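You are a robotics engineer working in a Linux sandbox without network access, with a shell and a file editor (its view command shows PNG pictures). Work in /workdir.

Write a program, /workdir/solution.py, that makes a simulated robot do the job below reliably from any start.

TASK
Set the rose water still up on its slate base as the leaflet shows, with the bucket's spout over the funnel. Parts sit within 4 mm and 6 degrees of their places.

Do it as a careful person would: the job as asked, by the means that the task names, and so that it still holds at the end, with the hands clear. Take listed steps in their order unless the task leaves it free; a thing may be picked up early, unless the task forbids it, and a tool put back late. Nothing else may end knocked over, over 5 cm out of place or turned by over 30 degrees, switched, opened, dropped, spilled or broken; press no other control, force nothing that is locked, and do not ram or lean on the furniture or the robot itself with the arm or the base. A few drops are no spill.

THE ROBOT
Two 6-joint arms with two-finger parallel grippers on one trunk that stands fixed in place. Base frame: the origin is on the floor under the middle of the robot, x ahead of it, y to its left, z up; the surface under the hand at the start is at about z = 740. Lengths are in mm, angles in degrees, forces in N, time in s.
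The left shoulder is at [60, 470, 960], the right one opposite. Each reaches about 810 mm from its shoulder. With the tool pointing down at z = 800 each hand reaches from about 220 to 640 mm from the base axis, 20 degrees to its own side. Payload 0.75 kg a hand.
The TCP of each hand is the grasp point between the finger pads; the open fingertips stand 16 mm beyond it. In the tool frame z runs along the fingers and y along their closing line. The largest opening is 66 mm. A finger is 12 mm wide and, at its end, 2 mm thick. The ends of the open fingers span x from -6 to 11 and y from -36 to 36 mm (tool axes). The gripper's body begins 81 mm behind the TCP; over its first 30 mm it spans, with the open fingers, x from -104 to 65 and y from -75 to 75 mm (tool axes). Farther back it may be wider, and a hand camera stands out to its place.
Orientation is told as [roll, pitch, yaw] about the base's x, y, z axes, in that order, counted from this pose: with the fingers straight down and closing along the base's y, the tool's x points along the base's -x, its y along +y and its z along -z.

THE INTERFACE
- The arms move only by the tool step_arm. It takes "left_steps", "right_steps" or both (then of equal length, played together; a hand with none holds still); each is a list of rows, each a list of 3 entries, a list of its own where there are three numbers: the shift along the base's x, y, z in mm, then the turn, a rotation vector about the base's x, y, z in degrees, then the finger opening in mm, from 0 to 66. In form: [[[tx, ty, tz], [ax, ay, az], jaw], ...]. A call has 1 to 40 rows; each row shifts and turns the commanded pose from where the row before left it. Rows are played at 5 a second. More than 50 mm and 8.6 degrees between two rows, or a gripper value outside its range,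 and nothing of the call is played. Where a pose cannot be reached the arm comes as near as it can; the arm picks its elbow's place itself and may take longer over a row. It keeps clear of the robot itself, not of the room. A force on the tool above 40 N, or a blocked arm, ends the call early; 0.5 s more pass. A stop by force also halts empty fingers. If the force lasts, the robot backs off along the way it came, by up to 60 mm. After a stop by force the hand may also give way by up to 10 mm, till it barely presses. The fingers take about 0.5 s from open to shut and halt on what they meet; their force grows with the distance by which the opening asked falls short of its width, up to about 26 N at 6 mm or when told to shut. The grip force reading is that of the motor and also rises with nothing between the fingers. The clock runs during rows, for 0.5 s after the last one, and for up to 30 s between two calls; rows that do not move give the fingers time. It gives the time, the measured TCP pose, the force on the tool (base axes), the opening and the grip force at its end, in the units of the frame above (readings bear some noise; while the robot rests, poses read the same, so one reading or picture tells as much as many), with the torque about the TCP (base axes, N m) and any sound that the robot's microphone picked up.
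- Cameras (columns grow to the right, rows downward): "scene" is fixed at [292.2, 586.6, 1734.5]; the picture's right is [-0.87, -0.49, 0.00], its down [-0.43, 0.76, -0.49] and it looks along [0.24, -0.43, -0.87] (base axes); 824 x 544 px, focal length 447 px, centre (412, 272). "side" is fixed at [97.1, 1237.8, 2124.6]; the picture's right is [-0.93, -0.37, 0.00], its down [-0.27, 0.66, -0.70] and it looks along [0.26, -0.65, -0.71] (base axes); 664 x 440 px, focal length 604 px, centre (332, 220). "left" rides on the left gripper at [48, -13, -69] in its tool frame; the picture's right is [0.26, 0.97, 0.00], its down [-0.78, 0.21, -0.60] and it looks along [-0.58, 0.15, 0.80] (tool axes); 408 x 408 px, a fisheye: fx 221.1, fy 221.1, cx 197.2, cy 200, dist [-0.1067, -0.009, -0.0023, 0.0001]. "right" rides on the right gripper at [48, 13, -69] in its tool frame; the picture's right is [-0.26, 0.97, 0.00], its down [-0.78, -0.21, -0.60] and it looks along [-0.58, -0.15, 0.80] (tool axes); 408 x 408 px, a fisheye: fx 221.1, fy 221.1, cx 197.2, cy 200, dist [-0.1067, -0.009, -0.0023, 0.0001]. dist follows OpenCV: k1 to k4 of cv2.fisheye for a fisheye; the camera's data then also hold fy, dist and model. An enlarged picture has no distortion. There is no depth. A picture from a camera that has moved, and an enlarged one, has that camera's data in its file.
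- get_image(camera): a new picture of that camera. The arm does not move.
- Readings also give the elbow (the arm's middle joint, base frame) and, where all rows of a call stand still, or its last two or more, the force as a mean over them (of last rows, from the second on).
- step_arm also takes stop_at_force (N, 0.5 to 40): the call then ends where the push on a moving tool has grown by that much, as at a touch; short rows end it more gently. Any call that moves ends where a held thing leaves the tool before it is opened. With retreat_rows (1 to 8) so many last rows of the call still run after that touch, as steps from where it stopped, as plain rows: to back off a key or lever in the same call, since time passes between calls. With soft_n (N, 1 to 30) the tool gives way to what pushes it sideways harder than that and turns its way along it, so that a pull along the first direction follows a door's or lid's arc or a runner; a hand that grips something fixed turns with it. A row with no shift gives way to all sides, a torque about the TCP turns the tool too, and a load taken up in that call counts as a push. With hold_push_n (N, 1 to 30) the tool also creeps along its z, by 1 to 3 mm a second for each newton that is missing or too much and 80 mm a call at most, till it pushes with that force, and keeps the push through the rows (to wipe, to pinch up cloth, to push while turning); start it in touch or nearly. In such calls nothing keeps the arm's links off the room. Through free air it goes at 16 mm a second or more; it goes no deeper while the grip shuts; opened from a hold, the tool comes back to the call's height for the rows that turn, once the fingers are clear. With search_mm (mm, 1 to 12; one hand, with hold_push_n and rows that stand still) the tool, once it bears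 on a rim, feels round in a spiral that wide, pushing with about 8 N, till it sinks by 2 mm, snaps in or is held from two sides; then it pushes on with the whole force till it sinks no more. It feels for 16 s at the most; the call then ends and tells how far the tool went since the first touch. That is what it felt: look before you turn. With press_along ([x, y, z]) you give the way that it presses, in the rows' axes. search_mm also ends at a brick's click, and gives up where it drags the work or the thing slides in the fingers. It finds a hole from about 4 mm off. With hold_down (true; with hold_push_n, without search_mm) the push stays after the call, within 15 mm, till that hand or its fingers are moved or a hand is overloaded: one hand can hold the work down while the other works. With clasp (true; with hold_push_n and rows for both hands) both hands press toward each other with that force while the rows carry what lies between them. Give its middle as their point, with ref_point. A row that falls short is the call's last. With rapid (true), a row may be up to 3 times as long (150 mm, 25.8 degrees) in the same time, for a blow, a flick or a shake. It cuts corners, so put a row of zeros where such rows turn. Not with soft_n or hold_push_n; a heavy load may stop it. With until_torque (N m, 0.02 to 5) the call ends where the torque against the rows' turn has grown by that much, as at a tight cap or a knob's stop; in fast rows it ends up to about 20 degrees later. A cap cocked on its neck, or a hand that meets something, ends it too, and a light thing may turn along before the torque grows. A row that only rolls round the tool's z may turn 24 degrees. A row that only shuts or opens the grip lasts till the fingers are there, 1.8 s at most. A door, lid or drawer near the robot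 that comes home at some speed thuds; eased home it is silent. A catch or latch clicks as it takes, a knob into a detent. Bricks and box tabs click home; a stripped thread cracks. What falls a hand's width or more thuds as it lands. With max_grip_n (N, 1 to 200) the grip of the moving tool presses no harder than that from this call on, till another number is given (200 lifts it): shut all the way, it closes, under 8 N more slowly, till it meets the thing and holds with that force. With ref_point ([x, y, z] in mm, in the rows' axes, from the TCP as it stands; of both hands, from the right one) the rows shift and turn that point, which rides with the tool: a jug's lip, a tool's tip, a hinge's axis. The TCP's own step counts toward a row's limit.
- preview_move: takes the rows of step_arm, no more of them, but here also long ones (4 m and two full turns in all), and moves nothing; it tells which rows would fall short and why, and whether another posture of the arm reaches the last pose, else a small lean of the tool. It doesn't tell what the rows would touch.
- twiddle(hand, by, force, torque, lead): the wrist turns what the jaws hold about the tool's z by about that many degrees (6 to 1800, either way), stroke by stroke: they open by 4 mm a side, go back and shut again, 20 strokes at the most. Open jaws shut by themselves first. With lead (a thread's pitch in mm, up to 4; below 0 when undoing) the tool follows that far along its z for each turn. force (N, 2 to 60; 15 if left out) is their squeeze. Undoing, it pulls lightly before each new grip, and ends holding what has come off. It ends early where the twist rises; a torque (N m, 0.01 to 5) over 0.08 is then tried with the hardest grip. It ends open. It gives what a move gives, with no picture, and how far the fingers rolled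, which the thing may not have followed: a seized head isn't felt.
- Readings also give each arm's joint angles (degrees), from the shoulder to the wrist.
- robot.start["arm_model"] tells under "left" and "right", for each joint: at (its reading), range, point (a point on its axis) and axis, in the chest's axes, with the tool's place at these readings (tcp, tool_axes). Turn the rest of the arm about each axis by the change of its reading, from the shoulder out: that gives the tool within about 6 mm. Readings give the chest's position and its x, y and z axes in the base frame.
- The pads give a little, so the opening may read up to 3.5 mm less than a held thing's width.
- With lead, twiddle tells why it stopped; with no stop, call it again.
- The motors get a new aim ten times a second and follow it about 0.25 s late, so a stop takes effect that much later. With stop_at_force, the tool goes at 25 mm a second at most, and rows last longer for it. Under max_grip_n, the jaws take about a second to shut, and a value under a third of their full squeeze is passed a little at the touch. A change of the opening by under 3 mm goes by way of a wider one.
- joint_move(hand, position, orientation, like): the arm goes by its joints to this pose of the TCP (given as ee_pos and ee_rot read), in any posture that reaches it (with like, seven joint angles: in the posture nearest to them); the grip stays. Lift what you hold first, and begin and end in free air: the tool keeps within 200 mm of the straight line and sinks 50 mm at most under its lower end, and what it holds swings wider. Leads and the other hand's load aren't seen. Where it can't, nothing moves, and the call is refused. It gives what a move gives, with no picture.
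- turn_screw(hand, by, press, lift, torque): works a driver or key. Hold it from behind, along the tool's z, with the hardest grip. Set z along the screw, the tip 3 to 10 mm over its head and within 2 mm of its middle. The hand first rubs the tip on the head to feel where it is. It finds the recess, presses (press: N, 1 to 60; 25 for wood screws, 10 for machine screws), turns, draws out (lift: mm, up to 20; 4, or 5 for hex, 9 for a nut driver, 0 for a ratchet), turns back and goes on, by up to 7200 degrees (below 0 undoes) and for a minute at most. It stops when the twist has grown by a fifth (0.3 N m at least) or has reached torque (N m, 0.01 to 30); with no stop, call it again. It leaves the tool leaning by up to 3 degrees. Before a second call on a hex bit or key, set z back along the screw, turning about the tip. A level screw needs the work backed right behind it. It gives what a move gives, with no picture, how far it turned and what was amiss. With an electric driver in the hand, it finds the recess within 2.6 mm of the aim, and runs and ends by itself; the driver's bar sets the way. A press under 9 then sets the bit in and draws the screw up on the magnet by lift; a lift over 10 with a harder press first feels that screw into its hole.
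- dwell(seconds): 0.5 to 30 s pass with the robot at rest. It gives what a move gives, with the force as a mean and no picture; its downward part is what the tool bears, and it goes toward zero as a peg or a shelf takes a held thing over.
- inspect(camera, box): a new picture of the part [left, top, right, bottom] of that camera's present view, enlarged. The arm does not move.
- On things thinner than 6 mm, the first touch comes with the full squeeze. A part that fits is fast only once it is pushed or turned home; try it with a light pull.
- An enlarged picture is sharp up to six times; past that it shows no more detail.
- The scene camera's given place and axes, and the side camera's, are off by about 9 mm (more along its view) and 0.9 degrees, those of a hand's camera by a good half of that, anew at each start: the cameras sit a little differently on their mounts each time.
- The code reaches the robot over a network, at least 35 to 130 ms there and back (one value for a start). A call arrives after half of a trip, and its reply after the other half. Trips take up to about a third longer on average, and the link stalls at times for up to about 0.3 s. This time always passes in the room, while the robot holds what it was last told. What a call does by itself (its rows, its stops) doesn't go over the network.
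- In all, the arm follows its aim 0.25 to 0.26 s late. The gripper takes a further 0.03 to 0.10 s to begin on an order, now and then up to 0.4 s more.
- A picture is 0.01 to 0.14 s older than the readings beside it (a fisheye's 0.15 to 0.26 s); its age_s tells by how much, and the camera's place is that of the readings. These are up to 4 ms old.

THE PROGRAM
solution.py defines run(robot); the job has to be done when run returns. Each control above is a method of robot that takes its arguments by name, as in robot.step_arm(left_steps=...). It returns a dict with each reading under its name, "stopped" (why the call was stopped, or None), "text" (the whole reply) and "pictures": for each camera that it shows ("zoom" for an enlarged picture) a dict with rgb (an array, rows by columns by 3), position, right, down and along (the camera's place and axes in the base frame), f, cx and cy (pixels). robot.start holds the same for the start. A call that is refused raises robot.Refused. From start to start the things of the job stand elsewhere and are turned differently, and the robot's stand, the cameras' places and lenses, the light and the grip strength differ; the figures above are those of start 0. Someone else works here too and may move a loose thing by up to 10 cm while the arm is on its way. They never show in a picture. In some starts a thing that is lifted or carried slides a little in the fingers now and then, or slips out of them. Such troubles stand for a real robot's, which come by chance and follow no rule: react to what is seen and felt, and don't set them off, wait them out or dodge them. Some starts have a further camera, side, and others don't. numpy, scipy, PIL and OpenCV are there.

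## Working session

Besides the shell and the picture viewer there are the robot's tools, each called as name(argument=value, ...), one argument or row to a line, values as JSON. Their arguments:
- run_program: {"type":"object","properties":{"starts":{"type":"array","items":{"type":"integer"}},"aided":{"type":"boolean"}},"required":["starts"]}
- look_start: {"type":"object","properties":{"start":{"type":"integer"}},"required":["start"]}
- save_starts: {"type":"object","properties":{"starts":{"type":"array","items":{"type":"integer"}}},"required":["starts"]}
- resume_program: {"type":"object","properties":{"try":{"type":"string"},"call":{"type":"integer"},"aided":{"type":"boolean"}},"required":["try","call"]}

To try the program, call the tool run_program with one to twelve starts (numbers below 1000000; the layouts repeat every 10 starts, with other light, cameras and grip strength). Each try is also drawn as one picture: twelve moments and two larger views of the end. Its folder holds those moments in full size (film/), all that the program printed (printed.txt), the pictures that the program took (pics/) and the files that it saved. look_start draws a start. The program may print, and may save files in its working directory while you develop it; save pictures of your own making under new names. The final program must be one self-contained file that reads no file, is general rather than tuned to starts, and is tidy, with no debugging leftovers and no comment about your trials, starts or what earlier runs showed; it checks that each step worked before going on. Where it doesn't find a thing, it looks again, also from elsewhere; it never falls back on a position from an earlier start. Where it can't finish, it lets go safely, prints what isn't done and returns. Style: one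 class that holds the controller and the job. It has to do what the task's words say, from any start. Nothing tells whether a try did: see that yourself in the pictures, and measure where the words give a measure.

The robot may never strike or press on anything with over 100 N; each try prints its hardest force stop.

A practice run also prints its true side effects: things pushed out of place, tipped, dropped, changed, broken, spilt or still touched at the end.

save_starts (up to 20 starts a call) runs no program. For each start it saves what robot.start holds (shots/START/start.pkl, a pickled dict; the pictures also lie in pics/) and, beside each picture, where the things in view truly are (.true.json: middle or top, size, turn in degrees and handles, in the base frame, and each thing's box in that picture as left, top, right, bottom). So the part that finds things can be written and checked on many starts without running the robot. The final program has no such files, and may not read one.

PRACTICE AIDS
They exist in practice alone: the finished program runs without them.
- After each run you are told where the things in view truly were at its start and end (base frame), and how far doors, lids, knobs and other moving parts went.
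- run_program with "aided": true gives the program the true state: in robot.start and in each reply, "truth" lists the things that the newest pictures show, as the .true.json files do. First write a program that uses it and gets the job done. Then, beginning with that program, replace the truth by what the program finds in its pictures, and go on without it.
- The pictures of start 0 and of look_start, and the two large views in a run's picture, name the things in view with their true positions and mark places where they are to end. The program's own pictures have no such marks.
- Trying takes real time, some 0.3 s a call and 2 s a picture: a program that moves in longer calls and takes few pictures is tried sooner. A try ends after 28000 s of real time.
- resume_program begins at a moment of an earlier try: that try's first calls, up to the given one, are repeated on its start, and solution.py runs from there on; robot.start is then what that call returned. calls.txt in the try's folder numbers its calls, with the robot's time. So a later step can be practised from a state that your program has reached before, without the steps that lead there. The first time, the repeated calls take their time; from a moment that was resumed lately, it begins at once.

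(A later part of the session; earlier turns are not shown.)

```bash
cd /workdir; cat src/g_job.py
```

```text
# ------------------------------------------------------------------------- job

WHOLE_TABLE = [((570, 0), (310, 620))]
TILES = [((x, y), (135, 225)) for x in (395, 660) for y in (-445, 0, 445)]
TRIES = 9


class Trouble(Exception):
    """A step did not work."""


class StillBuilder:
    """Holds the robot's controls and builds the still with them."""

    def __init__(self, robot):
        self.robot, self.scene = robot, Scene(robot.start)
        self.planner = Planner(self.scene)
        self.rests = {arm: self.planner.rest_posture(arm) for arm in self.scene.arms}
        self.places = grid_of(range(300, 780, 40), range(-640, 641, 40), TABLE + 25)
        self.unseen = np.ones(len(self.places))

    def call(self, control, **arguments):
        """Uses one of the robot's controls; a refusal is a trouble like any other."""
        try:
            return control(**arguments)
        except self.robot.Refused as refusal:
            raise Trouble(f"a call was refused: {refusal}") from refusal

    # -- moving

    def take_readings(self, reply):
        for arm in self.scene.arms:
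            arm.read(reply)

    def anchor(self, arm):
        """Gives the motors a known aim, where the arm now is."""
        aim = arm.aim_for(arm.joints)
        pose, s = arm.shoulder @ links(aim[None])[2][0], arm.side
        with suppress(Trouble):
            self.take_readings(self.call(
                self.robot.joint_move, hand=arm.name, position=pose[:3, 3].tolist(),
                orientation=Rotation.from_matrix(pose[:3, :3] @ DOWN).as_euler("xyz", degrees=True).tolist(),
                like=np.insert(aim / DEG * [-s, 1, 1, -s, 1, -s], 2, 0).tolist()))
            arm.aim, arm.adrift = aim, False

    def play(self, arm, aims, jaws):
        """Sends the motors through the aims, one to a row."""
        poses, rows = links(np.vstack([arm.aim, aims]))[2], []
        for a, b, jaw in zip(poses, poses[1:], jaws):
            twist = twist_between(a, b, a[:3, 3])
            parts = int(max(norm(twist[:3]) / 48, norm(twist[3:]) / (8.4 * DEG))) + 1
            rows += [[(twist[:3] / parts).tolist(), (twist[3:] / parts / DEG).tolist(), float(jaw)]] * parts
        arm.aim, arm.jaw = aims[-1], jaws[-1]
        for first in range(0, len(rows), 40):
            try:
                reply = self.call(self.robot.step_arm, **{arm.name + "_steps": rows[first:first + 40]})
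                self.take_readings(reply)
                if reply["stopped"]:
                    raise Trouble(f"the {arm.name} arm {reply['stopped']}")
            except Trouble:
                arm.aim, arm.adrift = arm.aim_for(arm.joints), True
                raise

    def follow(self, arm, legs, pace, free):
        """Moves along legs, each a run of postures, easing in and out; in `free` air it learns from the miss."""
        aims = []
        for leg in legs:
            steps = np.diff(links(leg)[2][:, :3, 3], axis=0)
            rows = 1.57 * len(steps) * max(norm(steps).max() / pace, norm(np.diff(leg, axis=0)).max() / (9 * DEG))
            way = np.clip((leg[-1] - leg[len(leg) // 2]) / (.07 * DEG), -1, 1)
            for place in (1 - np.cos(np.linspace(0, np.pi, int(rows) + 4)[1:])) / 2 * len(steps):
                joints = np.array([np.interp(place, range(len(leg)), angles) for angles in leg.T])
                aims.append(arm.aim_for(joints, way))
        self.play(arm, aims + aims[-1:] * 2, [arm.jaw] * (len(aims) + 2))
        sent, reached = links(np.array([legs[-1][-1], arm.joints]))[2]
        miss = twist_between(sent, reached, sent[:3, 3])
        if norm(miss[:3]) > 18 or norm(miss[3:]) > 4 * DEG:
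            arm.adrift = True
        elif free:
            lesson = .35 * np.clip(legs[-1][-1] - arm.joints, -DEG, DEG)
            arm.bias = np.clip(arm.bias + lesson, -2 * DEG, 2 * DEG)

    def reach(self, arm, pose, pace=14, free=True):
        """Takes the hand straight to a pose near by."""
        start = arm.tool.pose
        twist = twist_between(start, pose, start[:3, 3])
        leg = arm.solve(np.array([nudge(start, share * twist, start[:3, 3]) for share in np.linspace(0, 1, 7)]))
        if not in_range(leg[1:], -4 * DEG).all() or np.abs(np.diff(leg, axis=0)).max() > 25 * DEG:
            raise Trouble(f"a place is beyond the {arm.name} arm's reach")
        self.follow(arm, [leg], pace, free)

    def travel(self, arm, joints, opening=None):
        """Takes the arm to a posture by a way that is clear."""
        if arm.adrift:
            self.anchor(arm)
        if opening not in (None, arm.jaw):
            if any(self.planner.room(arm, arm.joints[None], gap)[0] < 4 for gap in (opening, (arm.jaw + opening) // 2)):
                self.park(arm)
            arm.jaw = opening
        for berth, tipping in ((14, 35), (10, 70), (4, 180), (1, 180)):
            path = self.planner.route(arm, joints, round(arm.grip.width if arm.held else arm.jaw), berth, tipping * DEG)
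            if path is not None:
                break
        else:
            raise Trouble(f"no clear way was found for the {arm.name} arm")
        self.follow(arm, [np.linspace(a, b, 7) for a, b in zip(path, path[1:])], 32 if arm.held else 44, True)
        if arm.adrift and np.abs(joints - arm.joints).max() < 10 * DEG:
            self.anchor(arm)
            self.follow(arm, [np.linspace(arm.joints, joints, 7)], 14, True)
        if arm.adrift:
            raise Trouble(f"the {arm.name} arm did not get where it was sent")

    def park(self, arm):
        if np.abs(self.rests[arm] - arm.joints).max() > 8 * DEG:
            self.travel(arm, self.rests[arm])

    def work_jaws(self, arm, openings):
        self.play(arm, [arm.aim] * len(openings), openings)

    # -- looking

    def photograph(self, name, box, patch=None):
        reply = self.call(self.robot.inspect, camera=name, box=box)
        return Picture(reply["pictures"]["zoom"], self.scene.cameras[name], patch)

    def look(self, name, things, points, slack=2.0, bar=GOOD_FIT):
        """Looks at the points with a camera, and there for each of the things; gives what `track` tells."""
        scene, box = self.scene, None
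        if len(points):
            doubt = scene.doubt(things[0], scene.cameras[name], points.mean(0))
            box = scene.window(name, points, 6 + 2 * slack + 2 * doubt)
        if box is None:
            return [None] * len(things)
        picture = self.photograph(name, box)
        slacks = [slack] + [slack if thing.kind.on and not thing.seated else .4 for thing in things[1:]]
        return [scene.track(picture, thing, own, bar) for thing, own in zip(things, slacks)]

    def look_at(self, name, thing, others=(), slack=2.0, bar=GOOD_FIT):
        """Whether a camera sees the thing about where it is believed; it also takes in the others."""
        return self.look(name, [thing, *others], self.scene.in_sight(name, thing), slack, bar)[0]

    def look_at_seat(self, name, thing, slack=1.0):
        """Looks at a thing and at its sockets together; tells which of them were seen."""
        scene, supports = self.scene, self.scene.supports(thing)
        spots = [scene.in_sight(name, one) for one in [thing, *supports]]
        if name in scene.fixed and len(spots[0]) < .15 * len(thing.kind.skin):
            return [None] * len(spots)
        spots[1:] = [points[norm(points - socket) < 75] for points, socket in zip(spots[1:], scene.sockets(thing))]
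        others = [one for one in scene.known([thing, *supports]) if one.seated or one.name == "slate"]
        return self.look(name, [thing, *supports, *others], np.vstack(spots), slack)[:len(spots)]

    def calibrate_fingers(self, arm, opening):
        """Looks at the hand's own fingertips at an opening."""
        if abs(arm.opening - opening) > 3:
            self.work_jaws(arm, [opening] * 4)
        tips = finger_shape(round(arm.opening)).point
        box = self.scene.window(arm.name, apply(arm.tool.pose, tips[tips[:, 2] > -20]), 9)
        return self.scene.find_fingers(self.photograph(arm.name, box), arm)

    # -- finding

    def scout(self, name, patches, things, bar, levels=(0, 0, 1, 2)):
        """Searches patches of the table, each a middle and two half sizes, for things not yet known."""
        scene, pictures = self.scene, []
        for patch in patches:
            (x, y), (deep, wide) = patch
            marks = [grid_of(np.linspace(x - deep, x + deep, 7), np.linspace(y - wide, y + wide, 7), z)
                     for z in (TABLE, TABLE + 90)]
            box = scene.window(name, np.vstack(marks), 40)
            pictures += [self.photograph(name, box, patch)] if box else []
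        for picture in pictures:
            for thing in scene.known():
                if np.all(np.abs(thing.centre[:2] - picture.patch[0]) < np.add(picture.patch[1], thing.shape.radius)):
                    scene.track(picture, thing)
        for level in levels:
            for thing in scene.discover(pictures, things, level, bar - .06):
                thing.known = not thing.kind.on or bool(self.look_at(name, thing, slack=3, bar=bar - .05))
        for picture in pictures if any(thing.kind.on for thing in things) else ():
            places = apply(inverse(picture.camera.pose), self.places)
            within = np.all(np.abs(self.places[:, :2] - picture.patch[0]) <= picture.patch[1], 1)
            self.unseen[within & picture.shows(places) & ~scene.screen_of(picture, None)(places)] *= .3
        for thing in things:
            for hint in thing.hints if name in scene.fixed and not thing.known else ():
                self.unseen[np.argmin(norm(self.places - hint))] += 3
            thing.hints.clear()

    def scout_from_afar(self, things, patches, levels=(0, 0, 1, 2)):
        """Searches with the fixed cameras, the arms out of their way."""
        for name in self.scene.fixed:
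            if not all(thing.known for thing in things):
                for arm in self.scene.arms:
                    self.park(arm)
                self.scout(name, patches, things, GOOD_FIND, levels)

    def align(self, name):
        """Learns anew where a fixed camera sits from all that is known, the furniture first."""
        camera = self.scene.cameras[name]
        for arm in self.scene.arms:
            self.park(arm)
        camera.loosen(MOUNTING)
        self.scene.misses[camera] = 0
        self.scout(name, WHOLE_TABLE + TILES[1::3], [], GOOD_FIND)

    def view(self, arm, points, distance, but=()):
        """Takes a hand to where its camera sees the points."""
        self.park(self.scene.other(arm))
        joints = self.planner.viewpoint(arm, points, distance, but)
        if joints is None:
            raise Trouble(f"the {arm.name} hand has no view of a place")
        self.travel(arm, joints, OPEN)

    def look_closely(self, thing):
        """Whether the nearer hand's camera sees a thing from a new side; it also takes in its neighbours."""
        arm, seen = self.scene.arms[int(thing.centre[1] < 0)], None
        with suppress(Trouble):
            self.view(arm, apply(thing.pose, thing.kind.skin), 230, [thing])
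            seen = self.look_at(arm.name, thing, self.neighbours(thing), slack=4)
        thing.known = seen is not False
        return seen

    def scout_by_hand(self, things, rounds):
        """Looks with the hands' cameras where the things are likeliest to be, till all are found."""
        near = np.maximum(1 - (cdist(self.places, self.places) / 150) ** 4, 0)
        for number in range(rounds):
            if all(thing.known for thing in things):
                return
            odds = self.unseen * np.where(self.scene.out_of_the_way(self.places), .03, 1)
            best = np.argmax(near @ odds)
            around = near[best] > .3
            points = self.places[around & (odds >= .4 * odds[around].max())]
            arm = self.scene.arms[int(points[:, 1].mean() < 0)]
            with suppress(Trouble):
                self.view(arm, points, 360)
                bar = GOOD_FIND - .06 * (number >= rounds / 2)
                for group, half in (([thing for thing in things if not thing.kind.on], 330), (things, 135)):
                    if not all(thing.known for thing in group):
                        self.scout(arm.name, [(self.places[best, :2], (half, half))], group, bar)
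            self.unseen[around] *= .6

    def survey(self):
        """Finds the furniture and the parts, and learns how the cameras and the arms' readings err."""
        scene, slate = self.scene, self.scene.things["slate"]
        self.scout_from_afar([thing for thing in scene.things.values() if not thing.kind.on], WHOLE_TABLE, (0, 0))
        self.scout_from_afar(scene.parts, TILES, (0, 0, 1))
        self.scout_from_afar(scene.parts, TILES, (1, 2))
        self.scout_by_hand([slate], 10)
        if not slate.known:
            raise Trouble("the slate was not found")
        for name in scene.fixed[1:]:
            self.align(name)
        for arm in reversed(scene.arms):
            for opening, aside in ((OPEN, 300), (24, 0), (OPEN, 0)):
                points = slate.centre + EY * aside * arm.side + grid_of((-130, 0, 130), (-130, 0, 130), 0)
                with suppress(Trouble):
                    self.view(arm, points, 330, [slate])
                    self.calibrate_fingers(arm, opening)
                    self.look(arm.name, scene.known(), points, 3)
        self.scout_by_hand(list(scene.things.values()), 16)
        self.planner.floor = TABLE

    def search(self, thing, rounds):
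        """Finds a thing again: in its seat or askew there, near where it was last believed, or anywhere."""
        scene, pose, last = self.scene, thing.pose, thing.centre
        self.unseen = .02 + np.exp(-.5 * (norm((self.places - last)[:, :2]) / 110) ** 2)
        for arm in scene.arms:
            self.park(arm)
        guesses = [(pose, spread(10, 12), None)] if thing.kind.on and last[2] > TABLE + 80 else []
        if thing.kind.on and all(one.seated or not one.kind.on for one in scene.supports(thing)):
            seat, support = scene.seat(thing), scene.supports(thing)[0]
            guesses = [(seat, spread(1.5, 2), support), (shift(8 * EZ) @ seat, spread(8, 12), support)] + guesses
        for guess in guesses:
            thing.put(*guess)
            if any(self.look_at(name, thing, bar=GOOD_FIND) for name in scene.fixed):
                if scene.is_home(thing) or self.look_closely(thing):
                    return
            thing.put(pose, spread(50, 30))
            thing.known = False
        self.scout_from_afar([thing], [(last[:2], (150, 190))] if thing.kind.on else WHOLE_TABLE)
        self.scout_by_hand([thing], min(rounds, 2))
        self.scout_from_afar([thing], TILES)
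        self.scout_by_hand([thing], rounds)

    def review(self, wanted):
        """Looks whether the loose things still stand where they are believed, and finds those that do not."""
        scene, lost = self.scene, [wanted]
        for name in scene.fixed:
            if scene.misses[scene.cameras[name]] > .6:
                self.align(name)
        for side in (1, -1):
            loose = [thing for thing in scene.known() if not thing.seated and thing.kind.rough < .5
                     and side * thing.centre[1] > 0]
            points = [apply(thing.pose, thing.kind.skin) for thing in loose]
            for thing, seen in zip(loose, self.look("scene", loose, np.vstack(points)) if loose else ()):
                if seen is False and not any(self.look_at(name, thing, slack=4) for name in scene.fixed):
                    thing.known = False
                    lost.insert(0, thing)
        for thing in lost:
            if not thing.known:
                self.search(thing, 14)
        for name in scene.fixed if wanted.known and wanted.kind.keyed else ():
            self.look_at(name, wanted)
        for _ in range(3):
            if wanted.known and wanted.kind.detail and not wanted.turn_seen:
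                self.look_closely(wanted)

    # -- handling

    def neighbours(self, thing):
        return [other for other in self.scene.known([thing]) if other.kind.rough < 1
                and other.shape.distance(apply(inverse(other.pose), thing.centre[None]))[0] < 90]

    def pick(self, thing, arm, grip, tool):
        """Looks at the thing on the way in, pinches it and lifts it."""
        scene, planner, own, axis = self.scene, self.planner, inverse(thing.pose) @ tool, thing.pose[:3, 2]
        self.park(scene.other(arm))
        starts = arm.solve(np.array([grip.backed(tool, back) for back in (95, 70, BACK)]))
        usable = in_range(starts) & (planner.room(arm, starts, grip.opening) > 3) | [False, False, True]
        self.travel(arm, starts[np.argmax(usable)], grip.opening)
        for back in (32, 12):
            if not (self.look_at(arm.name, thing, self.neighbours(thing)) or self.look_at(arm.name, thing, slack=8)):
                thing.known = False
                raise Trouble(f"the {thing.name} is not where it was")
            now = thing.pose @ own
            moved = norm(now[:3, 3] - tool[:3, 3]) > 25 or thing.pose[:3, 2] @ axis < .8
            if moved or np.isinf(planner.rate(arm, now[None], grip, thing, LIFT, 1.5)):
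                raise Trouble(f"the {thing.name} needs another grip")
            self.reach(arm, grip.backed(now, back))
        for back, limits in ((12, (2.5, 1.8, 5)), (0, (2.2, 4, 2.2))):
            for _ in range(4):
                goal = grip.backed(thing.pose @ own, back)
                if np.all(np.abs(apply(inverse(goal), arm.tool.pose[:3, 3])) < limits):
                    break
                self.reach(arm, goal, 8, back > 0)
        self.work_jaws(arm, list(np.linspace(grip.opening, max(grip.width - 8, 0), 6)[1:]) + [0] * 3)
        thing.tried.append(tool)
        if not -5 < arm.opening - grip.width < 2.5:
            thing.loosen(spread(4, 6))
            raise Trouble(f"the fingers did not close squarely on the {thing.name}")
        arm.held, arm.grip, arm.origin, thing.seated = thing, grip, thing.pose, False
        in_socket = scene.offset(thing, scene.seat(thing))[0] < 15
        scene.note_pinched(thing, arm)
        self.reach(arm, shift(EZ * (thing.kind.depth + HOVER if in_socket else LIFT)) @ arm.tool.pose, 10)
        self.find_in_hand(arm)

    def feel_grip(self, arm):
        """Makes sure that the thing is still between the fingers."""
        thing = arm.held
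        if arm.opening < arm.grip.width - 6 and not self.look_at(arm.name, thing, slack=4):
            arm.held, thing.known = None, False
            thing.hand_to(None, spread(1, 1))
            raise Trouble(f"the {thing.name} left the fingers")

    def find_in_hand(self, arm):
        """Sees how the thing lies in the fingers; it may have slid, or swung about their closing line."""
        thing, tool = arm.held, arm.tool.pose
        self.feel_grip(arm)
        if self.look_at(arm.name, thing, slack=1.5):
            return
        pivot, pose, axes = apply(thing.pose, arm.grip.site[:3, 3]), thing.pose, both(tool[:3, :3])
        for angle in (0, 15, -15, 35, -35, 55, -55, 80, -80):
            swung = nudge(pose, np.r_[0, 0, 0, tool[:3, 1] * angle * DEG], pivot)
            thing.put(swung, axes @ spread((4, 1, 4), (2, 8, 2)) @ axes.T, arm.tool, arm.tool)
            if self.look_at(arm.name, thing, bar=GOOD_FIND - .05):
                return
        thing.put(pose, axes @ spread((3, 1, 3), (2, 6, 2)) @ axes.T, arm.tool, arm.tool)
        if not any(self.look_at(name, thing, slack=3) for name in self.scene.fixed):
            raise Trouble(f"the {thing.name} was not seen in the hand")

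    def let_go(self, arm):
        """Opens the fingers gently and draws the hand back along them."""
        thing, opening = arm.held, arm.grip.opening
        self.work_jaws(arm, list(np.linspace(max(arm.opening - 3, 0), opening, 5)) + [opening])
        arm.held = None
        thing.hand_to(None, spread(1.5, 2))
        poses = np.array([arm.grip.backed(arm.tool.pose, BACK + more) for more in (0, 15, 30)])
        room = np.minimum(self.planner.room(arm, arm.solve(poses), opening), 8)
        self.reach(arm, poses[np.argmax(np.where(in_range(arm.solve(poses)), room, -FAR))])

    def set_down(self, arm, pose):
        """Stands the held thing on a free spot."""
        thing, spin = arm.held, self.planner.choose_turn(arm, pose, HOVER)
        if spin is None:
            raise Trouble(f"the {thing.name} cannot be set down as it lies in the hand")
        self.travel(arm, arm.solve((shift(EZ * HOVER) @ pose @ spin @ inverse(thing.local))[None])[0])
        for height in (6, 0, -.5, -1.5):
            if height > -1:
                self.find_in_hand(arm)
            self.reach(arm, shift(EZ * height) @ pose @ spin @ inverse(thing.local), 8, height > 0)
            if self.scene.offset(thing, pose)[1] < .8:
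                break
        self.let_go(arm)
        thing.tried.clear()
        if not self.look_at(arm.name, thing, slack=3):
            thing.known = False

    def insert(self, arm):
        """Lowers the held thing into its socket in small steps, each checked by eye."""
        scene, thing = self.scene, arm.held
        depth = thing.kind.depth
        spin = self.planner.choose_turn(arm, scene.seat(thing), depth + HOVER)
        if spin is None:
            raise Trouble(f"the {thing.name} cannot be put in as it lies in the hand")

        def hand_at(height):
            return shift(EZ * height) @ scene.seat(thing) @ spin @ inverse(thing.local)

        self.travel(arm, arm.solve(hand_at(depth + HOVER)[None])[0])
        for support in scene.supports(thing):
            support.loosen(spread((.4, .4, .02), (.02, .02, .1)))
        wanted, height = depth + HOVER, np.inf
        for _ in range(24):
            self.feel_grip(arm)
            seen = self.look_at_seat(arm.name, thing)
            if not seen[0] and wanted > depth:
                self.find_in_hand(arm)
            if wanted > depth and (wanted > depth + 10 or not all(seen)):
                views = [seen] + [self.look_at_seat(name, thing) for name in scene.fixed]
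                if any(sights.count(False) > 1 and not any(sights) for sights in list(zip(*views))[1:]):
                    raise Trouble(f"the place for the {thing.name} is not where it was")
            before, (aside, height, lean) = height, scene.offset(thing, scene.seat(thing))
            inside = height < depth - 3 and aside < 3.5
            if lean > 20 * DEG:
                raise Trouble(f"the {thing.name} has turned in the fingers")
            if aside < 3.5 and height < (3.2 if wanted < -5 else 2.2):
                return self.let_go(arm)
            if wanted < depth and (height > before - 1 or not inside):
                wanted = wanted - 5 if height - wanted < 11 and aside < 2.5 + inside else depth + 5
            elif inside:
                wanted = max(height - 22, min(wanted, 2) - 4)
            else:
                wanted = depth + 5 if height > depth + 9 or aside > 1.8 else depth - 7
            self.reach(arm, hand_at(wanted), 8, wanted > depth)
        raise Trouble(f"the {thing.name} does not go in")

    def check_seated(self, thing, cameras):
        """Whether the thing is seen to stand in its place."""
        scene = self.scene
        seen = [self.look_at_seat(name, thing, 2.5)[0] for name in cameras]
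        if not any(seen):
            thing.known = False
        elif scene.is_home(thing):
            scene.note_seated(thing)
        return thing.seated

    def stow(self, arm):
        """Gets rid of the held thing gently: on a free spot, or else where it was taken from."""
        scene, thing = self.scene, arm.held
        aside, height, _ = scene.offset(thing, scene.seat(thing))
        if aside < 25 and height < thing.kind.depth + HOVER - 5:
            with suppress(Trouble):
                self.reach(arm, shift(EZ * (thing.kind.depth + HOVER - height)) @ arm.tool.pose, 8)
        for spot in [*self.planner.free_spots(thing), arm.origin]:
            if arm.held:
                with suppress(Trouble):
                    self.set_down(arm, spot)

    def recover(self):
        """Leaves both hands empty and clear after a step has gone wrong."""
        for arm in self.scene.arms:
            with suppress(Trouble):
                if arm.held:
                    self.feel_grip(arm)
                    self.stow(arm)
            with suppress(Trouble):
                if arm.held:
                    self.let_go(arm)
                elif self.planner.room(arm, arm.joints[None], round(arm.opening))[0] < 3:
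                    self.work_jaws(arm, [max(arm.jaw, min(OPEN, arm.opening + 14))] * 4)
                    self.reach(arm, arm.tool.pose @ shift(-EZ * BACK))

    def check_still(self):
        """Looks with the arms out of the way whether the slate and the parts on it are still in their places."""
        scene, slate = self.scene, self.scene.things["slate"]
        for arm in scene.arms:
            self.park(arm)
        for thing in [slate] + [part for part in scene.parts if part.seated]:
            if thing is slate or all(one.seated or one is slate for one in scene.supports(thing)):
                seen = [self.look_at(name, thing, slack=1.5) for name in scene.fixed]
                if False in seen and not any(seen):
                    self.look_closely(thing)
                if thing is slate and not thing.known:
                    self.search(slate, 6)
                if thing is slate or thing.known and scene.is_home(thing):
                    continue
            thing.seated = False
            thing.hand_to(None, spread(1, 1))

    def install(self, thing):
        """Makes one move toward having a part in its place."""
        scene = self.scene
        self.review(thing)
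        if not thing.known:
            raise Trouble(f"the {thing.name} was not found")
        if scene.offset(thing, scene.seat(thing))[0] < 4 and self.check_seated(thing, scene.fixed):
            return
        move = self.planner.next_move(thing)
        if move is None:
            thing.known = bool(self.look_closely(thing))
            raise Trouble(f"no grip takes the {thing.name} to its place")
        part, arm, grip, tool, stopover = move
        self.pick(part, arm, grip, tool)
        if stopover is None:
            self.insert(arm)
            self.check_seated(thing, [arm.name] + scene.fixed)
        else:
            self.set_down(arm, stopover)

    def assemble(self):
        """Takes the first part that is not in its place, again and again, till a last look finds none."""
        tries = Counter()
        while todo := [part for part in self.scene.parts if not part.seated]:
            tries[todo[0]] += 1
            if tries[todo[0]] > TRIES:
                return
            try:
                self.install(todo[0])
                if todo[0].seated and len(todo) == 1:
                    self.check_still()
            except Trouble as trouble:
                print(trouble)
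                self.recover()
                with suppress(Trouble):
                    self.check_still()

    def run(self):
        """Finds everything, then puts the parts together in the leaflet's order."""
        try:
            self.survey()
            self.assemble()
        except Trouble as trouble:
            print(trouble)
            self.recover()
        for arm in self.scene.arms:
            with suppress(Trouble):
                self.park(arm)
        missing = [part.name for part in self.scene.parts if not part.seated]
        print("Not in place: " + ", ".join(missing) if missing else "The still is set up.")
```

```bash
cd /workdir; cat src/b_things.py src/c_estimate.py
```

```text
# ---------------------------------------------------------------------- things
# A thing's own frame has its origin under the middle of its foot, z up. Colours are shares of red, green and blue.

TABLE, BOARD = 740.0, 9.0
COPPER, BRASS, GREY = (.52, .30, .18), (.48, .37, .15), (.325, .333, .342)
WALNUT, BEECH, PINK = (.435, .318, .247), (.405, .338, .257), (.43, .27, .32)
AZIMUTHS = 48
SPINS = turns_about_z(np.arange(AZIMUTHS) * 360 / AZIMUTHS)


def ring(inner, outer, low, high, x, y=0, colour=None):
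    return Lathe([(inner, low), (outer, low), (outer, high), (inner, high)], colour, x, y)


def upright(height, width):
    """A place to pinch on the thing's own axis: its frame (z along the round piece) and width."""
    return shift((0, 0, height)), width


class Kind:
    """What is known of a thing before it is seen.

    `on` names what it stands in when it is in place, and the point of that where each of its `feet` lies
    then; `depth` is how far it sinks in there. It looks the same after 1/`fold` of a turn about its axis
    (0: after any turn), and that turn matters to the hand and the job only if it is `keyed`. Its first
    `core` solids, if any, look the same after more turns than that; the others are its detail. It is
    `two_ended` if it looks much the same upside down. Its measures hold to within `rough`.
    """

    def __init__(self, name, solids, grips=(), on=None, depth=0, feet=((0, 0, 0),), fold=0, core=0,
                 keyed=False, two_ended=False, step=1.5, rough=.15, **looks):
        self.name, self.grips, self.on, self.depth, self.feet = name, grips, on, depth, np.array(feet, float)
        self.turns = SPINS[::AZIMUTHS // fold] if keyed else SPINS
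        self.fold, self.keyed, self.rough, self.shape = fold, keyed, rough, Shape(solids, step, **looks)
        self.core = Shape(solids[:core], step) if core else self.shape
        self.detail = Shape(solids[core:], step) if core and keyed else None
        self.core_fold = fold if not core else 0 if isinstance(solids[0], Lathe) else 2
        self.flip = frame(turn(EX * np.pi), 2 * self.shape.centre) if two_ended else None
        self.slender = isinstance(solids[0], Tube)
        self.skin = thin_out(self.shape.point, 9)
        self.broad_footed = isinstance(solids[0], Lathe) and solids[0].grid[1, 0, 0] > 10

    @lru_cache(64)
    def rests(self, level):
        """Poses on a flat: upright (level 0), lying as it can by itself (1), or propped up anyhow (2)."""
        if level and not self.on:
            return []
        tilts = [0] if level == 0 else np.array([22, 45, 68, 90, 115, 180]) * DEG
        if level == 1:
            angles = np.arange(10, 151) * DEG
            heights = np.max((self.core.centre - self.core.point)[:, 1:] @ [np.sin(angles), np.cos(angles)], 0)
            tilts = [angles[k] for k in range(12, len(angles) - 12) if heights[k] <= heights[k - 12:k + 13].min()]
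        poses = []
        for tilt in tilts:
            span = 2 * np.pi / (1 if tilt % np.pi else self.core_fold or np.inf)
            step = np.clip(10 / self.core.radius, 6 * DEG, 20 * DEG)
            for yaw in np.linspace(0, span, max(1, round(span / step)), endpoint=False):
                rotation = about("ZX", [yaw, tilt])
                lowest = np.min(self.core.point @ rotation[2])
                if rotation[0] @ self.shape.front <= 0:
                    poses.append(frame(rotation, np.r_[-rotation[:2] @ self.core.centre, -lowest]))
        return poses


def list_kinds():
    """The furniture of the job, then the parts in the leaflet's order."""
    def board(name, holders):
        return Kind(name, [box((-125, 125), (-145, 145), (0, BOARD), BEECH)]
                    + [ring(a, b, BOARD, top, x, y) for a, b, top, x, y in holders], fold=1, core=1, step=3, rough=.8)

    posts = [box((24.5, 28.6), (-5, 5), (11, 45), None, frame(turn(EZ * k * 60 * DEG))) for k in range(6)]
    bend = np.linspace(0, np.pi / 2, 8)
    leg = [(60, 15)] + list(zip(41.6 + 18.4 * np.cos(bend), 21 + 18.4 * np.sin(bend)))
    tip = [(0, 0), (3.7, 0), (4.9, 1.8), (4.9, 15), (0, 15)]
    along_x, leaning = turn(EY * 90 * DEG), frame(turn(EX * 60 * DEG), (0, 0, 1.5))
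    panels = (((-197, 198), (7.5, 268.5)), ((-197, 198), (94, 181.5)), ((-131, -65), (7.5, 268.5)),
              ((1, 67), (94, 268.5)), ((105, 194), (26, 65)))
    return [
        Kind("slate", [box((-150, 150), (-65, 65), (0, 17.7), GREY), ring(29.65, 33.15, 18, 28, -92),
                       ring(19.7, 23.2, 18, 23, -92), ring(22.5, 26, 18, 34, 28, colour=BRASS),
                       ring(22.75, 26.25, 18, 28, 100)], fold=1),
        board("boiler board", [(6, 10.5, 17, 18, -109)]),
        board("cooler board", [(19, 23, 17, -75, 85), (6, 10.5, 17, -104, -89), (6, 10.5, 17, 16, -89),
                               (6, 10.5, 25, 90, -88)]),
        Kind("leaflet", [box((-206, 206), (3, 185), (0, 3)), box((-206, 206), (0, 300), (-3, 0), GREY, leaning)]
             + [box(xs, ys, (-1, .3), None, leaning) for xs, ys in panels],
             fold=1, step=4, rough=6, clarity=.8, front=leaning[:3, 2]),
        Kind("burner", [Lathe([(0, 0), (17.6, 0), (19, 2), (19, 20), (15, 24), (7.2, 24), (6.2, 22.3), (6.2, 10),
                               (0, 10)], GREY)],
             [upright(17, 38), upright(19.5, 38), upright(12, 38)], {"slate": (-92, 0, 18)}, 5),
        Kind("wick holder", [Lathe([(0, 0), (3.9, 0), (5.4, 2.5), (5.4, 11.2), (8, 11.2), (8, 21.5), (7.4, 22.3),
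                                    (3.3, 22.3), (3.3, 25.3), (2.6, 27), (0, 27)], BRASS)],
             [upright(17.5, 16), upright(21, 16)], {"burner": (0, 0, 12.8)}, 11.2, step=.8),
        Kind("stand", [Lathe([(24.5, 0), (27.5, 0), (29, 2), (29, 12), (24.5, 12)]),
                       Lathe([(23.1, 44), (29, 44), (29, 56), (24.5, 56), (23.1, 54)], GREY)] + posts,
             [upright(50, 58)], {"slate": (-92, 0, 18)}, 10, fold=6, two_ended=True, clarity=.8),
        Kind("pot", [Lathe([(0, 0), (21.2, 0), (22.5, 2), (22.5, 11.7), (32, 11.7), (40.8, 19.3), (44, 32.5),
                            (41.1, 46.8), (33.2, 56.8), (26, 62), (26, 78), (24.7, 78), (23.4, 75.4), (23.4, 62.3),
                            (20, 62.3), (20, 60), (0, 30)], COPPER)],
             [upright(71, 52), upright(75, 52)], {"stand": (0, 0, 44.3)}, 11.7),
        Kind("sieve", [Lathe([(0, 0), (21.9, 0), (22.8, 1.5), (22.8, 3), (3, 3), (3, 16), (6, 16), (6, 25.7),
                              (4.7, 27), (0, 27)], COPPER)],
             [upright(21.5, 12), upright(25, 12)], {"pot": (0, 0, 62)}, 16),
        Kind("column", [Lathe([(21.1, 0), (21.3, 0), (22.5, 2), (22.5, 11.8), (26, 11.8), (26.3, 14), (26.3, 69),
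                               (26, 72), (24.7, 72), (23.4, 70), (23.4, 27.5), (21.1, 27.5)], COPPER)],
             [upright(61, 52), upright(42, 52)], {"pot": (0, 0, 66.2)}, 11.8, two_ended=True),
        Kind("basket", [Lathe([(0, 0), (20.6, 0), (22.5, 2.6), (22.5, 28.2), (0, 28.2)], (.37, .315, .315)),
                        Lathe([(0, 28), (3, 28), (3, 47), (6, 47), (6, 56.8), (5.1, 58), (0, 58)])],
             [upright(52.5, 12), upright(56, 12), upright(18, 45)], {"column": (0, 0, 26.2)}, 45.8, clarity=.8),
        Kind("dome", [Lathe([(20, 0), (21.3, 0), (22.5, 1.8), (22.5, 11.9), (26, 11.9), (28.7, 19.2), (29, 27.3),
                             (25.2, 36.7), (18.4, 42.8), (9.5, 50), (9.5, 62), (7.5, 62), (5.6, 59.6), (5.6, 45),
                             (20, 30)], COPPER)],
             [upright(56.5, 19), upright(60, 19), upright(24, 58)], {"column": (0, 0, 60.1)}, 11.9),
        Kind("bottle", [Lathe([(0, 0), (18.7, 0), (22, 2.4), (22, 60.2), (19.2, 70.2), (8.8, 78.5), (8.8, 92),
                               (6.1, 92), (6.1, 70), (0, 70)]), ring(21, 22.25, 16, 56, 0, colour=PINK)],
             [upright(85.5, 17.6), upright(89.5, 17.6), upright(50, 44)], {"slate": (100, 0, 18)}, 10),
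        Kind("funnel", [Lathe([(0, 0), (4, 0), (5.4, 3.3), (5.4, 16.3), (22, 34), (22, 43), (20.4, 43), (20.4, 34.5),
                               (2.7, 17.2), (0, 17.2)], GREY)],
             [upright(38.5, 44)], {"bottle": (0, 0, 72)}, 20),
        Kind("pillar", [Lathe([(0, 0), (20.6, 0), (21.8, 1.8), (21.8, 22.6), (15.9, 33.9), (15.9, 112.4), (26, 124.2),
                               (26, 136), (19.7, 136), (18.3, 134.4), (18.3, 127), (0, 127)], WALNUT)],
             [upright(130, 52), upright(100, 31.8), upright(72, 31.8)], {"slate": (28, 0, 18)}, 16,
             two_ended=True),
        Kind("bucket", [Lathe([(0, 0), (16, 0), (17.5, 2), (17.5, 10.2), (29, 10.2), (29, 78), (29.6, 78.8),
                               (29.6, 82), (29, 83), (27.1, 83), (27.1, 12), (0, 12)], COPPER),
                        Tube([(34, 19.1), (62.2, 16.35), (69.5, 13.15), (72.2, 6.5)], 3.35),
                        Tube([(28, 19.7), (34, 19.1)], 4.4)],
             [upright(70, 58), upright(48, 58)], {"pillar": (0, 0, 125.3)}, 10.7, fold=1, core=1, keyed=True),
        Kind("coil", [Lathe([(0, 0), (23.6, 0), (25.5, 2.4), (25.5, 3.9), (24.8, 4), (24.8, 57), (21.2, 61),
                             (18.3, 56), (18.3, 5), (0, 5)], COPPER),
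                      Lathe([(0, 66.4), (4, 66.4), (9.5, 75.8), (9.5, 93), (7.4, 93), (5.4, 90.2), (5.4, 82),
                             (0, 82)], BRASS)],
             [upright(86, 19), upright(90.5, 19), upright(38, 49.6)], {"bucket": (0, 0, 14.2)}, 68.8,
             clarity=.85, vague=(52, 70)),
        Kind("pipe", [Tube([(-x, z) for x, z in leg] + leg[::-1], 5.9, COPPER),
                      Lathe(tip, x=-60), Lathe(tip, x=60)],
             [(frame(along_x, (0, 0, 39.4)), 12), (shift((-60, 0, 21)), 12), (shift((60, 0, 21)), 12)],
             {"dome": (0, 0, 51), "coil": (0, 0, 82.5)}, 11.5, ((-60, 0, 0), (60, 0, 0)), fold=2, keyed=True),
    ]


# ------------------------------------------------------------------ estimation
# Cameras, arms and things are frames in one tree. One Kalman filter holds the errors of them all.

class Filter:
    """The joint covariance of the errors of all its members."""

    def __init__(self):
        self.members, self.covariance = [], np.zeros((0, 0))

    def enrol(self, member, covariance):
        """Takes in a member with `absorb`; gives its slice of the state."""
        first = len(self.covariance)
        self.covariance = block_diag(self.covariance, covariance)
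        self.members.append(member)
        return slice(first, len(self.covariance))

    def surprise(self, jacobian, miss, noise):
        """The squared size of a measurement's miss, in standard errors."""
        return miss @ np.linalg.solve(jacobian @ self.covariance @ jacobian.T + noise, miss)

    def update(self, measure):
        """Takes in a measurement; `measure` gives its jacobian, miss and noise at the present estimate."""
        moved = np.zeros(len(self.covariance))
        for _ in range(2):
            jacobian, miss, noise = measure()
            shared = self.covariance @ jacobian.T
            gain = shared @ np.linalg.inv(jacobian @ shared + noise)
            step = gain @ (miss + jacobian @ moved) - moved
            moved += step
            for member in self.members:
                member.absorb(step[member.slot])
        shrunk = self.covariance - gain @ shared.T
        self.covariance = (shrunk + shrunk.T) / 2

    def redefine(self, slot, rows, noise):
        """From now on the errors in the slot are `rows` times the present state, plus noise."""
        self.covariance[slot] = rows @ self.covariance
        self.covariance[:, slot] = self.covariance @ rows.T
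        self.covariance[slot, slot] += noise


class Node:
    """A frame with an uncertain pose in its parent; its error is a twist in its own axes."""

    def __init__(self, belief, parent, local, covariance):
        self.belief, self.parent, self.local = belief, parent, local
        self.slot = belief.enrol(self, covariance)

    @property
    def pose(self):
        return self.parent.pose @ self.local if self.parent else self.local

    def absorb(self, error):
        self.local = self.local @ frame(turn(error[3:]), error[:3])

    def loosen(self, covariance):
        self.belief.covariance[self.slot, self.slot] += covariance

    def inherited(self, pivot):
        return self.parent.jacobian(pivot) if self.parent else np.zeros((6, len(self.belief.covariance)))

    def own(self, pivot):
        pose = self.pose
        return lever(pivot - pose[:3, 3]) @ both(pose[:3, :3])

    def jacobian(self, pivot):
        """How the filter's errors move this frame, as a twist in base axes about the pivot."""
        rows = self.inherited(pivot)
        rows[:, self.slot] = self.own(pivot)
        return rows


class Thing(Node):
    """A part or a piece of furniture.

    `tried` holds the hand poses at which it has been pinched so far, `hints` the places that looked like it.
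    """

    def __init__(self, belief, kind):
        super().__init__(belief, None, np.eye(4), np.eye(6))
        self.kind, self.name, self.shape = kind, kind.name, kind.shape
        self.known = self.seated = self.turn_seen = False
        self.tried, self.hints = [], []

    @property
    def centre(self):
        return apply(self.pose, self.shape.centre)

    def covers(self, points):
        """Which points lie over the slab that a piece of furniture stands on."""
        x, y, _ = apply(inverse(self.pose), points).T
        return self.shape.solids[0].distance(x, y, np.ones_like(x)) < 0

    def put(self, pose, covariance, beside=None, parent=None):
        """Believes the thing at the pose, with the errors of the node `beside` and more of its own."""
        self.parent, self.known, self.turn_seen = parent, True, False
        self.local = inverse(parent.pose) @ pose if parent else pose
        centre = self.centre
        rows, back = self.inherited(centre), np.linalg.inv(self.own(centre))
        rows = (beside.jacobian(centre) if beside else 0) - rows
        self.belief.redefine(self.slot, back @ rows, back @ covariance @ back.T)

    def hand_to(self, parent, covariance):
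        """Leaves the thing where it is and lets it ride with another parent, or with none."""
        pose, centre = self.pose, self.centre
        rows, back = self.jacobian(centre), np.linalg.inv(self.own(centre))
        self.parent, self.local = parent, inverse(parent.pose) @ pose if parent else pose
        self.belief.redefine(self.slot, back @ (rows - self.inherited(centre)), back @ covariance @ back.T)

    def loosen(self, covariance):
        self.hand_to(self.parent, covariance)


# ------------------------------------------------------------------------ arms
# Joints: waist, shoulder, elbow, forearm roll, wrist pitch, wrist roll, in radians.

DOWN = np.diag([-1.0, 1, -1])
UPPER_ARM, FOREARM, HAND = np.array([60.0, 0, 300]), 300.0, 199.7
LOWEST = np.array([-120, -60, 20, -168, 6, -170]) * DEG
HIGHEST = np.array([120, 70.5, 165, 168, 120, 170]) * DEG
MIDDLE = np.array([0, 10, 90, 0, 60, 0]) * DEG
OPEN, FINGER_BALLS, ARM_BALLS = 66.0, 54, 11


def links(joints):
    """Elbows, wrists and tool poses for rows of joint angles, in the shoulder's frame."""
    upper = about("ZY", joints[:, :2])
    fore = about("ZY", np.c_[joints[:, 0], joints[:, 1] + joints[:, 2]])
    hand = fore @ about("ZYZ", joints[:, 3:])
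    elbow = upper @ UPPER_ARM
    wrist = elbow + FOREARM * fore[:, :, 2]
    return elbow, wrist, frames(hand, wrist + HAND * hand[:, :, 2])


def joints_for(tools):
    """Joint angles with elbow and wrist bent forward; out of reach, the elbow reads below its range."""
    wrist = tools[:, :3, 3] - HAND * tools[:, :3, 2]
    waist, out, upper = np.arctan2(wrist[:, 1], wrist[:, 0]), norm(wrist[:, :2]), norm(UPPER_ARM)
    bend = np.arccos(np.clip((norm(wrist) ** 2 - upper ** 2 - FOREARM ** 2) / (2 * upper * FOREARM), -1, 1))
    lean = np.arctan2(out, wrist[:, 2]) - np.arctan2(FOREARM * np.sin(bend), upper + FOREARM * np.cos(bend))
    crook = np.arctan2(UPPER_ARM[0], UPPER_ARM[2])
    w = about("ZY", np.c_[waist, lean + bend]).transpose(0, 2, 1) @ tools[:, :3, :3]
    return np.c_[waist, lean - crook, bend + crook, np.arctan2(w[:, 1, 2], w[:, 0, 2]),
                 np.arccos(np.clip(w[:, 2, 2], -1, 1)), np.arctan2(w[:, 2, 1], -w[:, 2, 0])]


def in_range(joints, margin=0.0):
    return np.all((joints > LOWEST + margin) & (joints < HIGHEST - margin), axis=-1)


@lru_cache(8)
def finger_shape(opening):
    """The two fingers in the tool's frame."""
    gap = opening / 2 - .17
    cuts = ((16, -1.54, 8.3, 0, 1.5), (-30, -18.96, 17.29, 4.82, 22.05), (-62, -32, 30, 6, 24))
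    loops = np.array([[(a, gap + c, z), (b, gap + c, z), (b, gap + d, z), (a, gap + d, z)] for z, a, b, c, d in cuts])
    return Shape([Block(loops[k:k + 2] * [1, side, 1]) for k in (0, 1) for side in (1, -1)])


@lru_cache(16)
def hand_balls(opening, side):
    """Balls (x, y, z, radius) in the tool's frame: FINGER_BALLS over the fingers, then those over the rest."""
    cuts = ((14.8, -2, 8.6, 1.2, 1.2), (10, -4, 9.6, 2.4, 1.9), (4, -6, 10.8, 4.2, 2.9), (-4, -9, 12.2, 6.4, 4.3),
            (-14, -13, 14.2, 9.2, 6), (-26, -17.5, 16.6, 12.6, 8.2), (-41, -23, 22, 14.5, 9.5),
            (-57, -29, 30, 16, 11), (-70, -22, 22, 17, 12))
    fingers = [(x, sign * (opening / 2 + y), z, r) for z, low, high, y, r in cuts
               for x in np.linspace(low + r, high - r, 3) for sign in (1, -1)]
    rail = [(x, y, -90, 20) for x in (-9, 9) for y in range(-60, 61, 20)]
    housing = [(-80, y, -121, 32) for y in (-16, 16)] + [(-45, 0, -128, 22)]
    lens = [(55, -15 * side, -84, 17), (32, -10 * side, -88, 12)]
    return np.array(fingers + rail + housing + lens + [(0, 0, -122, 38), (0, 0, -152, 42), (0, 0, -190, 48)])


class Arm(Node):
    """One arm: what its motors read and were told, and where that truly puts its hand.

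    It is `adrift` while the aim that its motors hold is not known.
    """

    wander = spread(.6, .13)

    def __init__(self, belief, name, reply):
        self.name, self.side = name, 1 if name == "left" else -1
        self.shoulder = shift((60, 470 * self.side, 960))
        self.faults = np.zeros((3, 6))
        sizes = np.r_[1.2, 1.2, 1.2, 2.2, 2.2, 2.2, np.full(6, .4), 0, .7, .7, 0, .7, 0] * DEG
        super().__init__(belief, Node(belief, None, self.shoulder, spread(6, .5)), np.eye(4), np.diag(sizes ** 2))
        self.tool = Node(belief, self, np.eye(4), self.wander)
        picture = reply["pictures"][name]
        self.camera = Node(belief, self.tool, inverse(self.read_pose(reply)) @ camera_pose(picture), spread(4.5, .4))
        self.joints = self.aim = joints_for((inverse(self.shoulder) @ self.read_pose(reply))[None])[0]
        self.bias, self.adrift = np.zeros(6), True
        self.jaw = self.opening = OPEN
        self.held = self.grip = self.origin = None
        self.read(reply)

    def read_pose(self, reply):
        rotation = Rotation.from_euler("xyz", reply[self.name + "_ee_rot"], degrees=True).as_matrix()
        return frame(rotation @ DOWN, reply[self.name + "_ee_pos"])

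    def read(self, reply):
        """Takes new readings. The small errors that no term explains change as the hand moves."""
        before, now = links(self.joints[None])[2][0], inverse(self.shoulder) @ self.read_pose(reply)
        self.joints, self.opening = joints_for(now[None])[0], reply[self.name + "_grip_width"]
        if reply[self.name + "_joint angles"][5] < 0:
            self.joints[3:] = self.joints[3:] * [1, -1, 1] - np.pi * np.sign(self.joints[3:]) * [1, 0, 1]
        gone = twist_between(before, now, before[:3, 3])
        kept = np.exp(-norm(gone[:3]) / 300 - norm(gone[3:]) / (40 * DEG) - .015)
        self.absorb(np.zeros(18))
        slot, local = self.tool.slot, self.tool.local
        self.tool.local = frame(turn(kept * turn_vector(local[:3, :3])), kept * local[:3, 3])
        self.belief.redefine(slot, kept * np.eye(len(self.belief.covariance))[slot], (1 - kept ** 2) * self.wander)

    @staticmethod
    def terms(joints):
        """What each joint's error is made of: a constant, its angle, and the lever of the load on it."""
        elbow, wrist, tools = links(joints)
        out = np.c_[np.cos(joints[:, 0]), np.sin(joints[:, 0]), np.zeros(len(joints))]
        levers = np.zeros_like(joints)
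        for joint, point in ((1, 0), (2, elbow), (4, wrist)):
            levers[:, joint] = np.sum((tools[:, :3, 3] - point) * out, 1) / 600
        return np.stack([np.ones_like(joints), joints - MIDDLE, levers], 1)

    def true_joints(self, joints):
        return joints + np.sum(self.terms(joints) * self.faults, 1)

    def true_links(self, joints):
        base, (elbow, wrist, tools) = self.parent.pose, links(self.true_joints(joints))
        return apply(base, elbow), apply(base, wrist), base @ tools @ self.tool.local

    def solve(self, tools):
        """The readings at which the hand truly has these poses."""
        joints = goal = joints_for(inverse(self.parent.pose) @ tools @ inverse(self.tool.local))
        for _ in range(2):
            joints = goal - np.sum(self.terms(joints) * self.faults, 1)
        return joints

    def aim_for(self, joints, way=0):
        """The aim that holds the arm's weight at a posture, and overcomes each joint's friction in its `way`."""
        elbow, wrist, tool = (link[0] for link in links(joints[None]))
        out = np.array([np.cos(joints[0]), np.sin(joints[0]), 0])
        elbow, wrist, tool = elbow @ out, wrist @ out, tool[:3, 3] @ out
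        loads = np.array([1, (.25 * elbow + .55 * wrist + .2 * tool) / 500, (.7 * wrist + .3 * tool - elbow) / 350,
                          1, (tool - wrist) / 200, 1])
        friction = np.maximum(np.abs(loads) * [.33, .86, .48, .14, .12, .25], .12)
        return joints + self.bias + (way * friction - loads * [0, 1.55, .52, 0, .22, 0]) * DEG

    def absorb(self, error):
        self.faults = self.faults + error.reshape(3, 6)
        self.local = links(self.true_joints(self.joints[None]))[2][0]

    def balls(self, joints, opening):
        """Centres for each row of joints, and radii, of balls that cover fingers, hand and arm, in that order."""
        elbow, wrist, tools = self.true_links(joints)
        hand, shoulder = hand_balls(opening, self.side), self.parent.pose[:3, 3]
        fore = [wrist + share * (elbow - wrist) for share in np.linspace(.1, 1, 7)]
        upper = [elbow + share * (shoulder - elbow) for share in (.2, .4, .6, .8)]
        centres = hand[:, :3] @ tools[:, :3, :3].transpose(0, 2, 1) + tools[:, None, :3, 3]
        return np.concatenate([centres, np.stack(fore + upper, 1)], 1), np.r_[hand[:, 3], [46] * 4, [58] * 3, [66] * 4]

    def turns(self, pivot):
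        """The twist about the pivot that each joint gives the hand."""
        base, joints = self.parent.pose, self.true_joints(self.joints[None])
        elbow, wrist, tool = (link[0] for link in links(joints))
        across, along = turn(EZ * joints[0, 0]) @ EY, unit(wrist - elbow)
        axes = np.array([EZ, across, across, along, turn(along * joints[0, 3]) @ across, tool[:3, 2]]) @ base[:3, :3].T
        points = apply(base, np.array([0 * EZ, 0 * EZ, elbow, wrist, wrist, wrist]))
        return np.c_[cross(axes, pivot - points), axes].T

    def own(self, pivot):
        return (self.turns(pivot)[:, None] * self.terms(self.joints[None])[0]).reshape(6, -1)


def camera_pose(picture):
    axes = np.array([picture["right"], picture["down"], picture["along"]], float).T
    return frame(Rotation.from_matrix(axes).as_matrix(), picture["position"])
```

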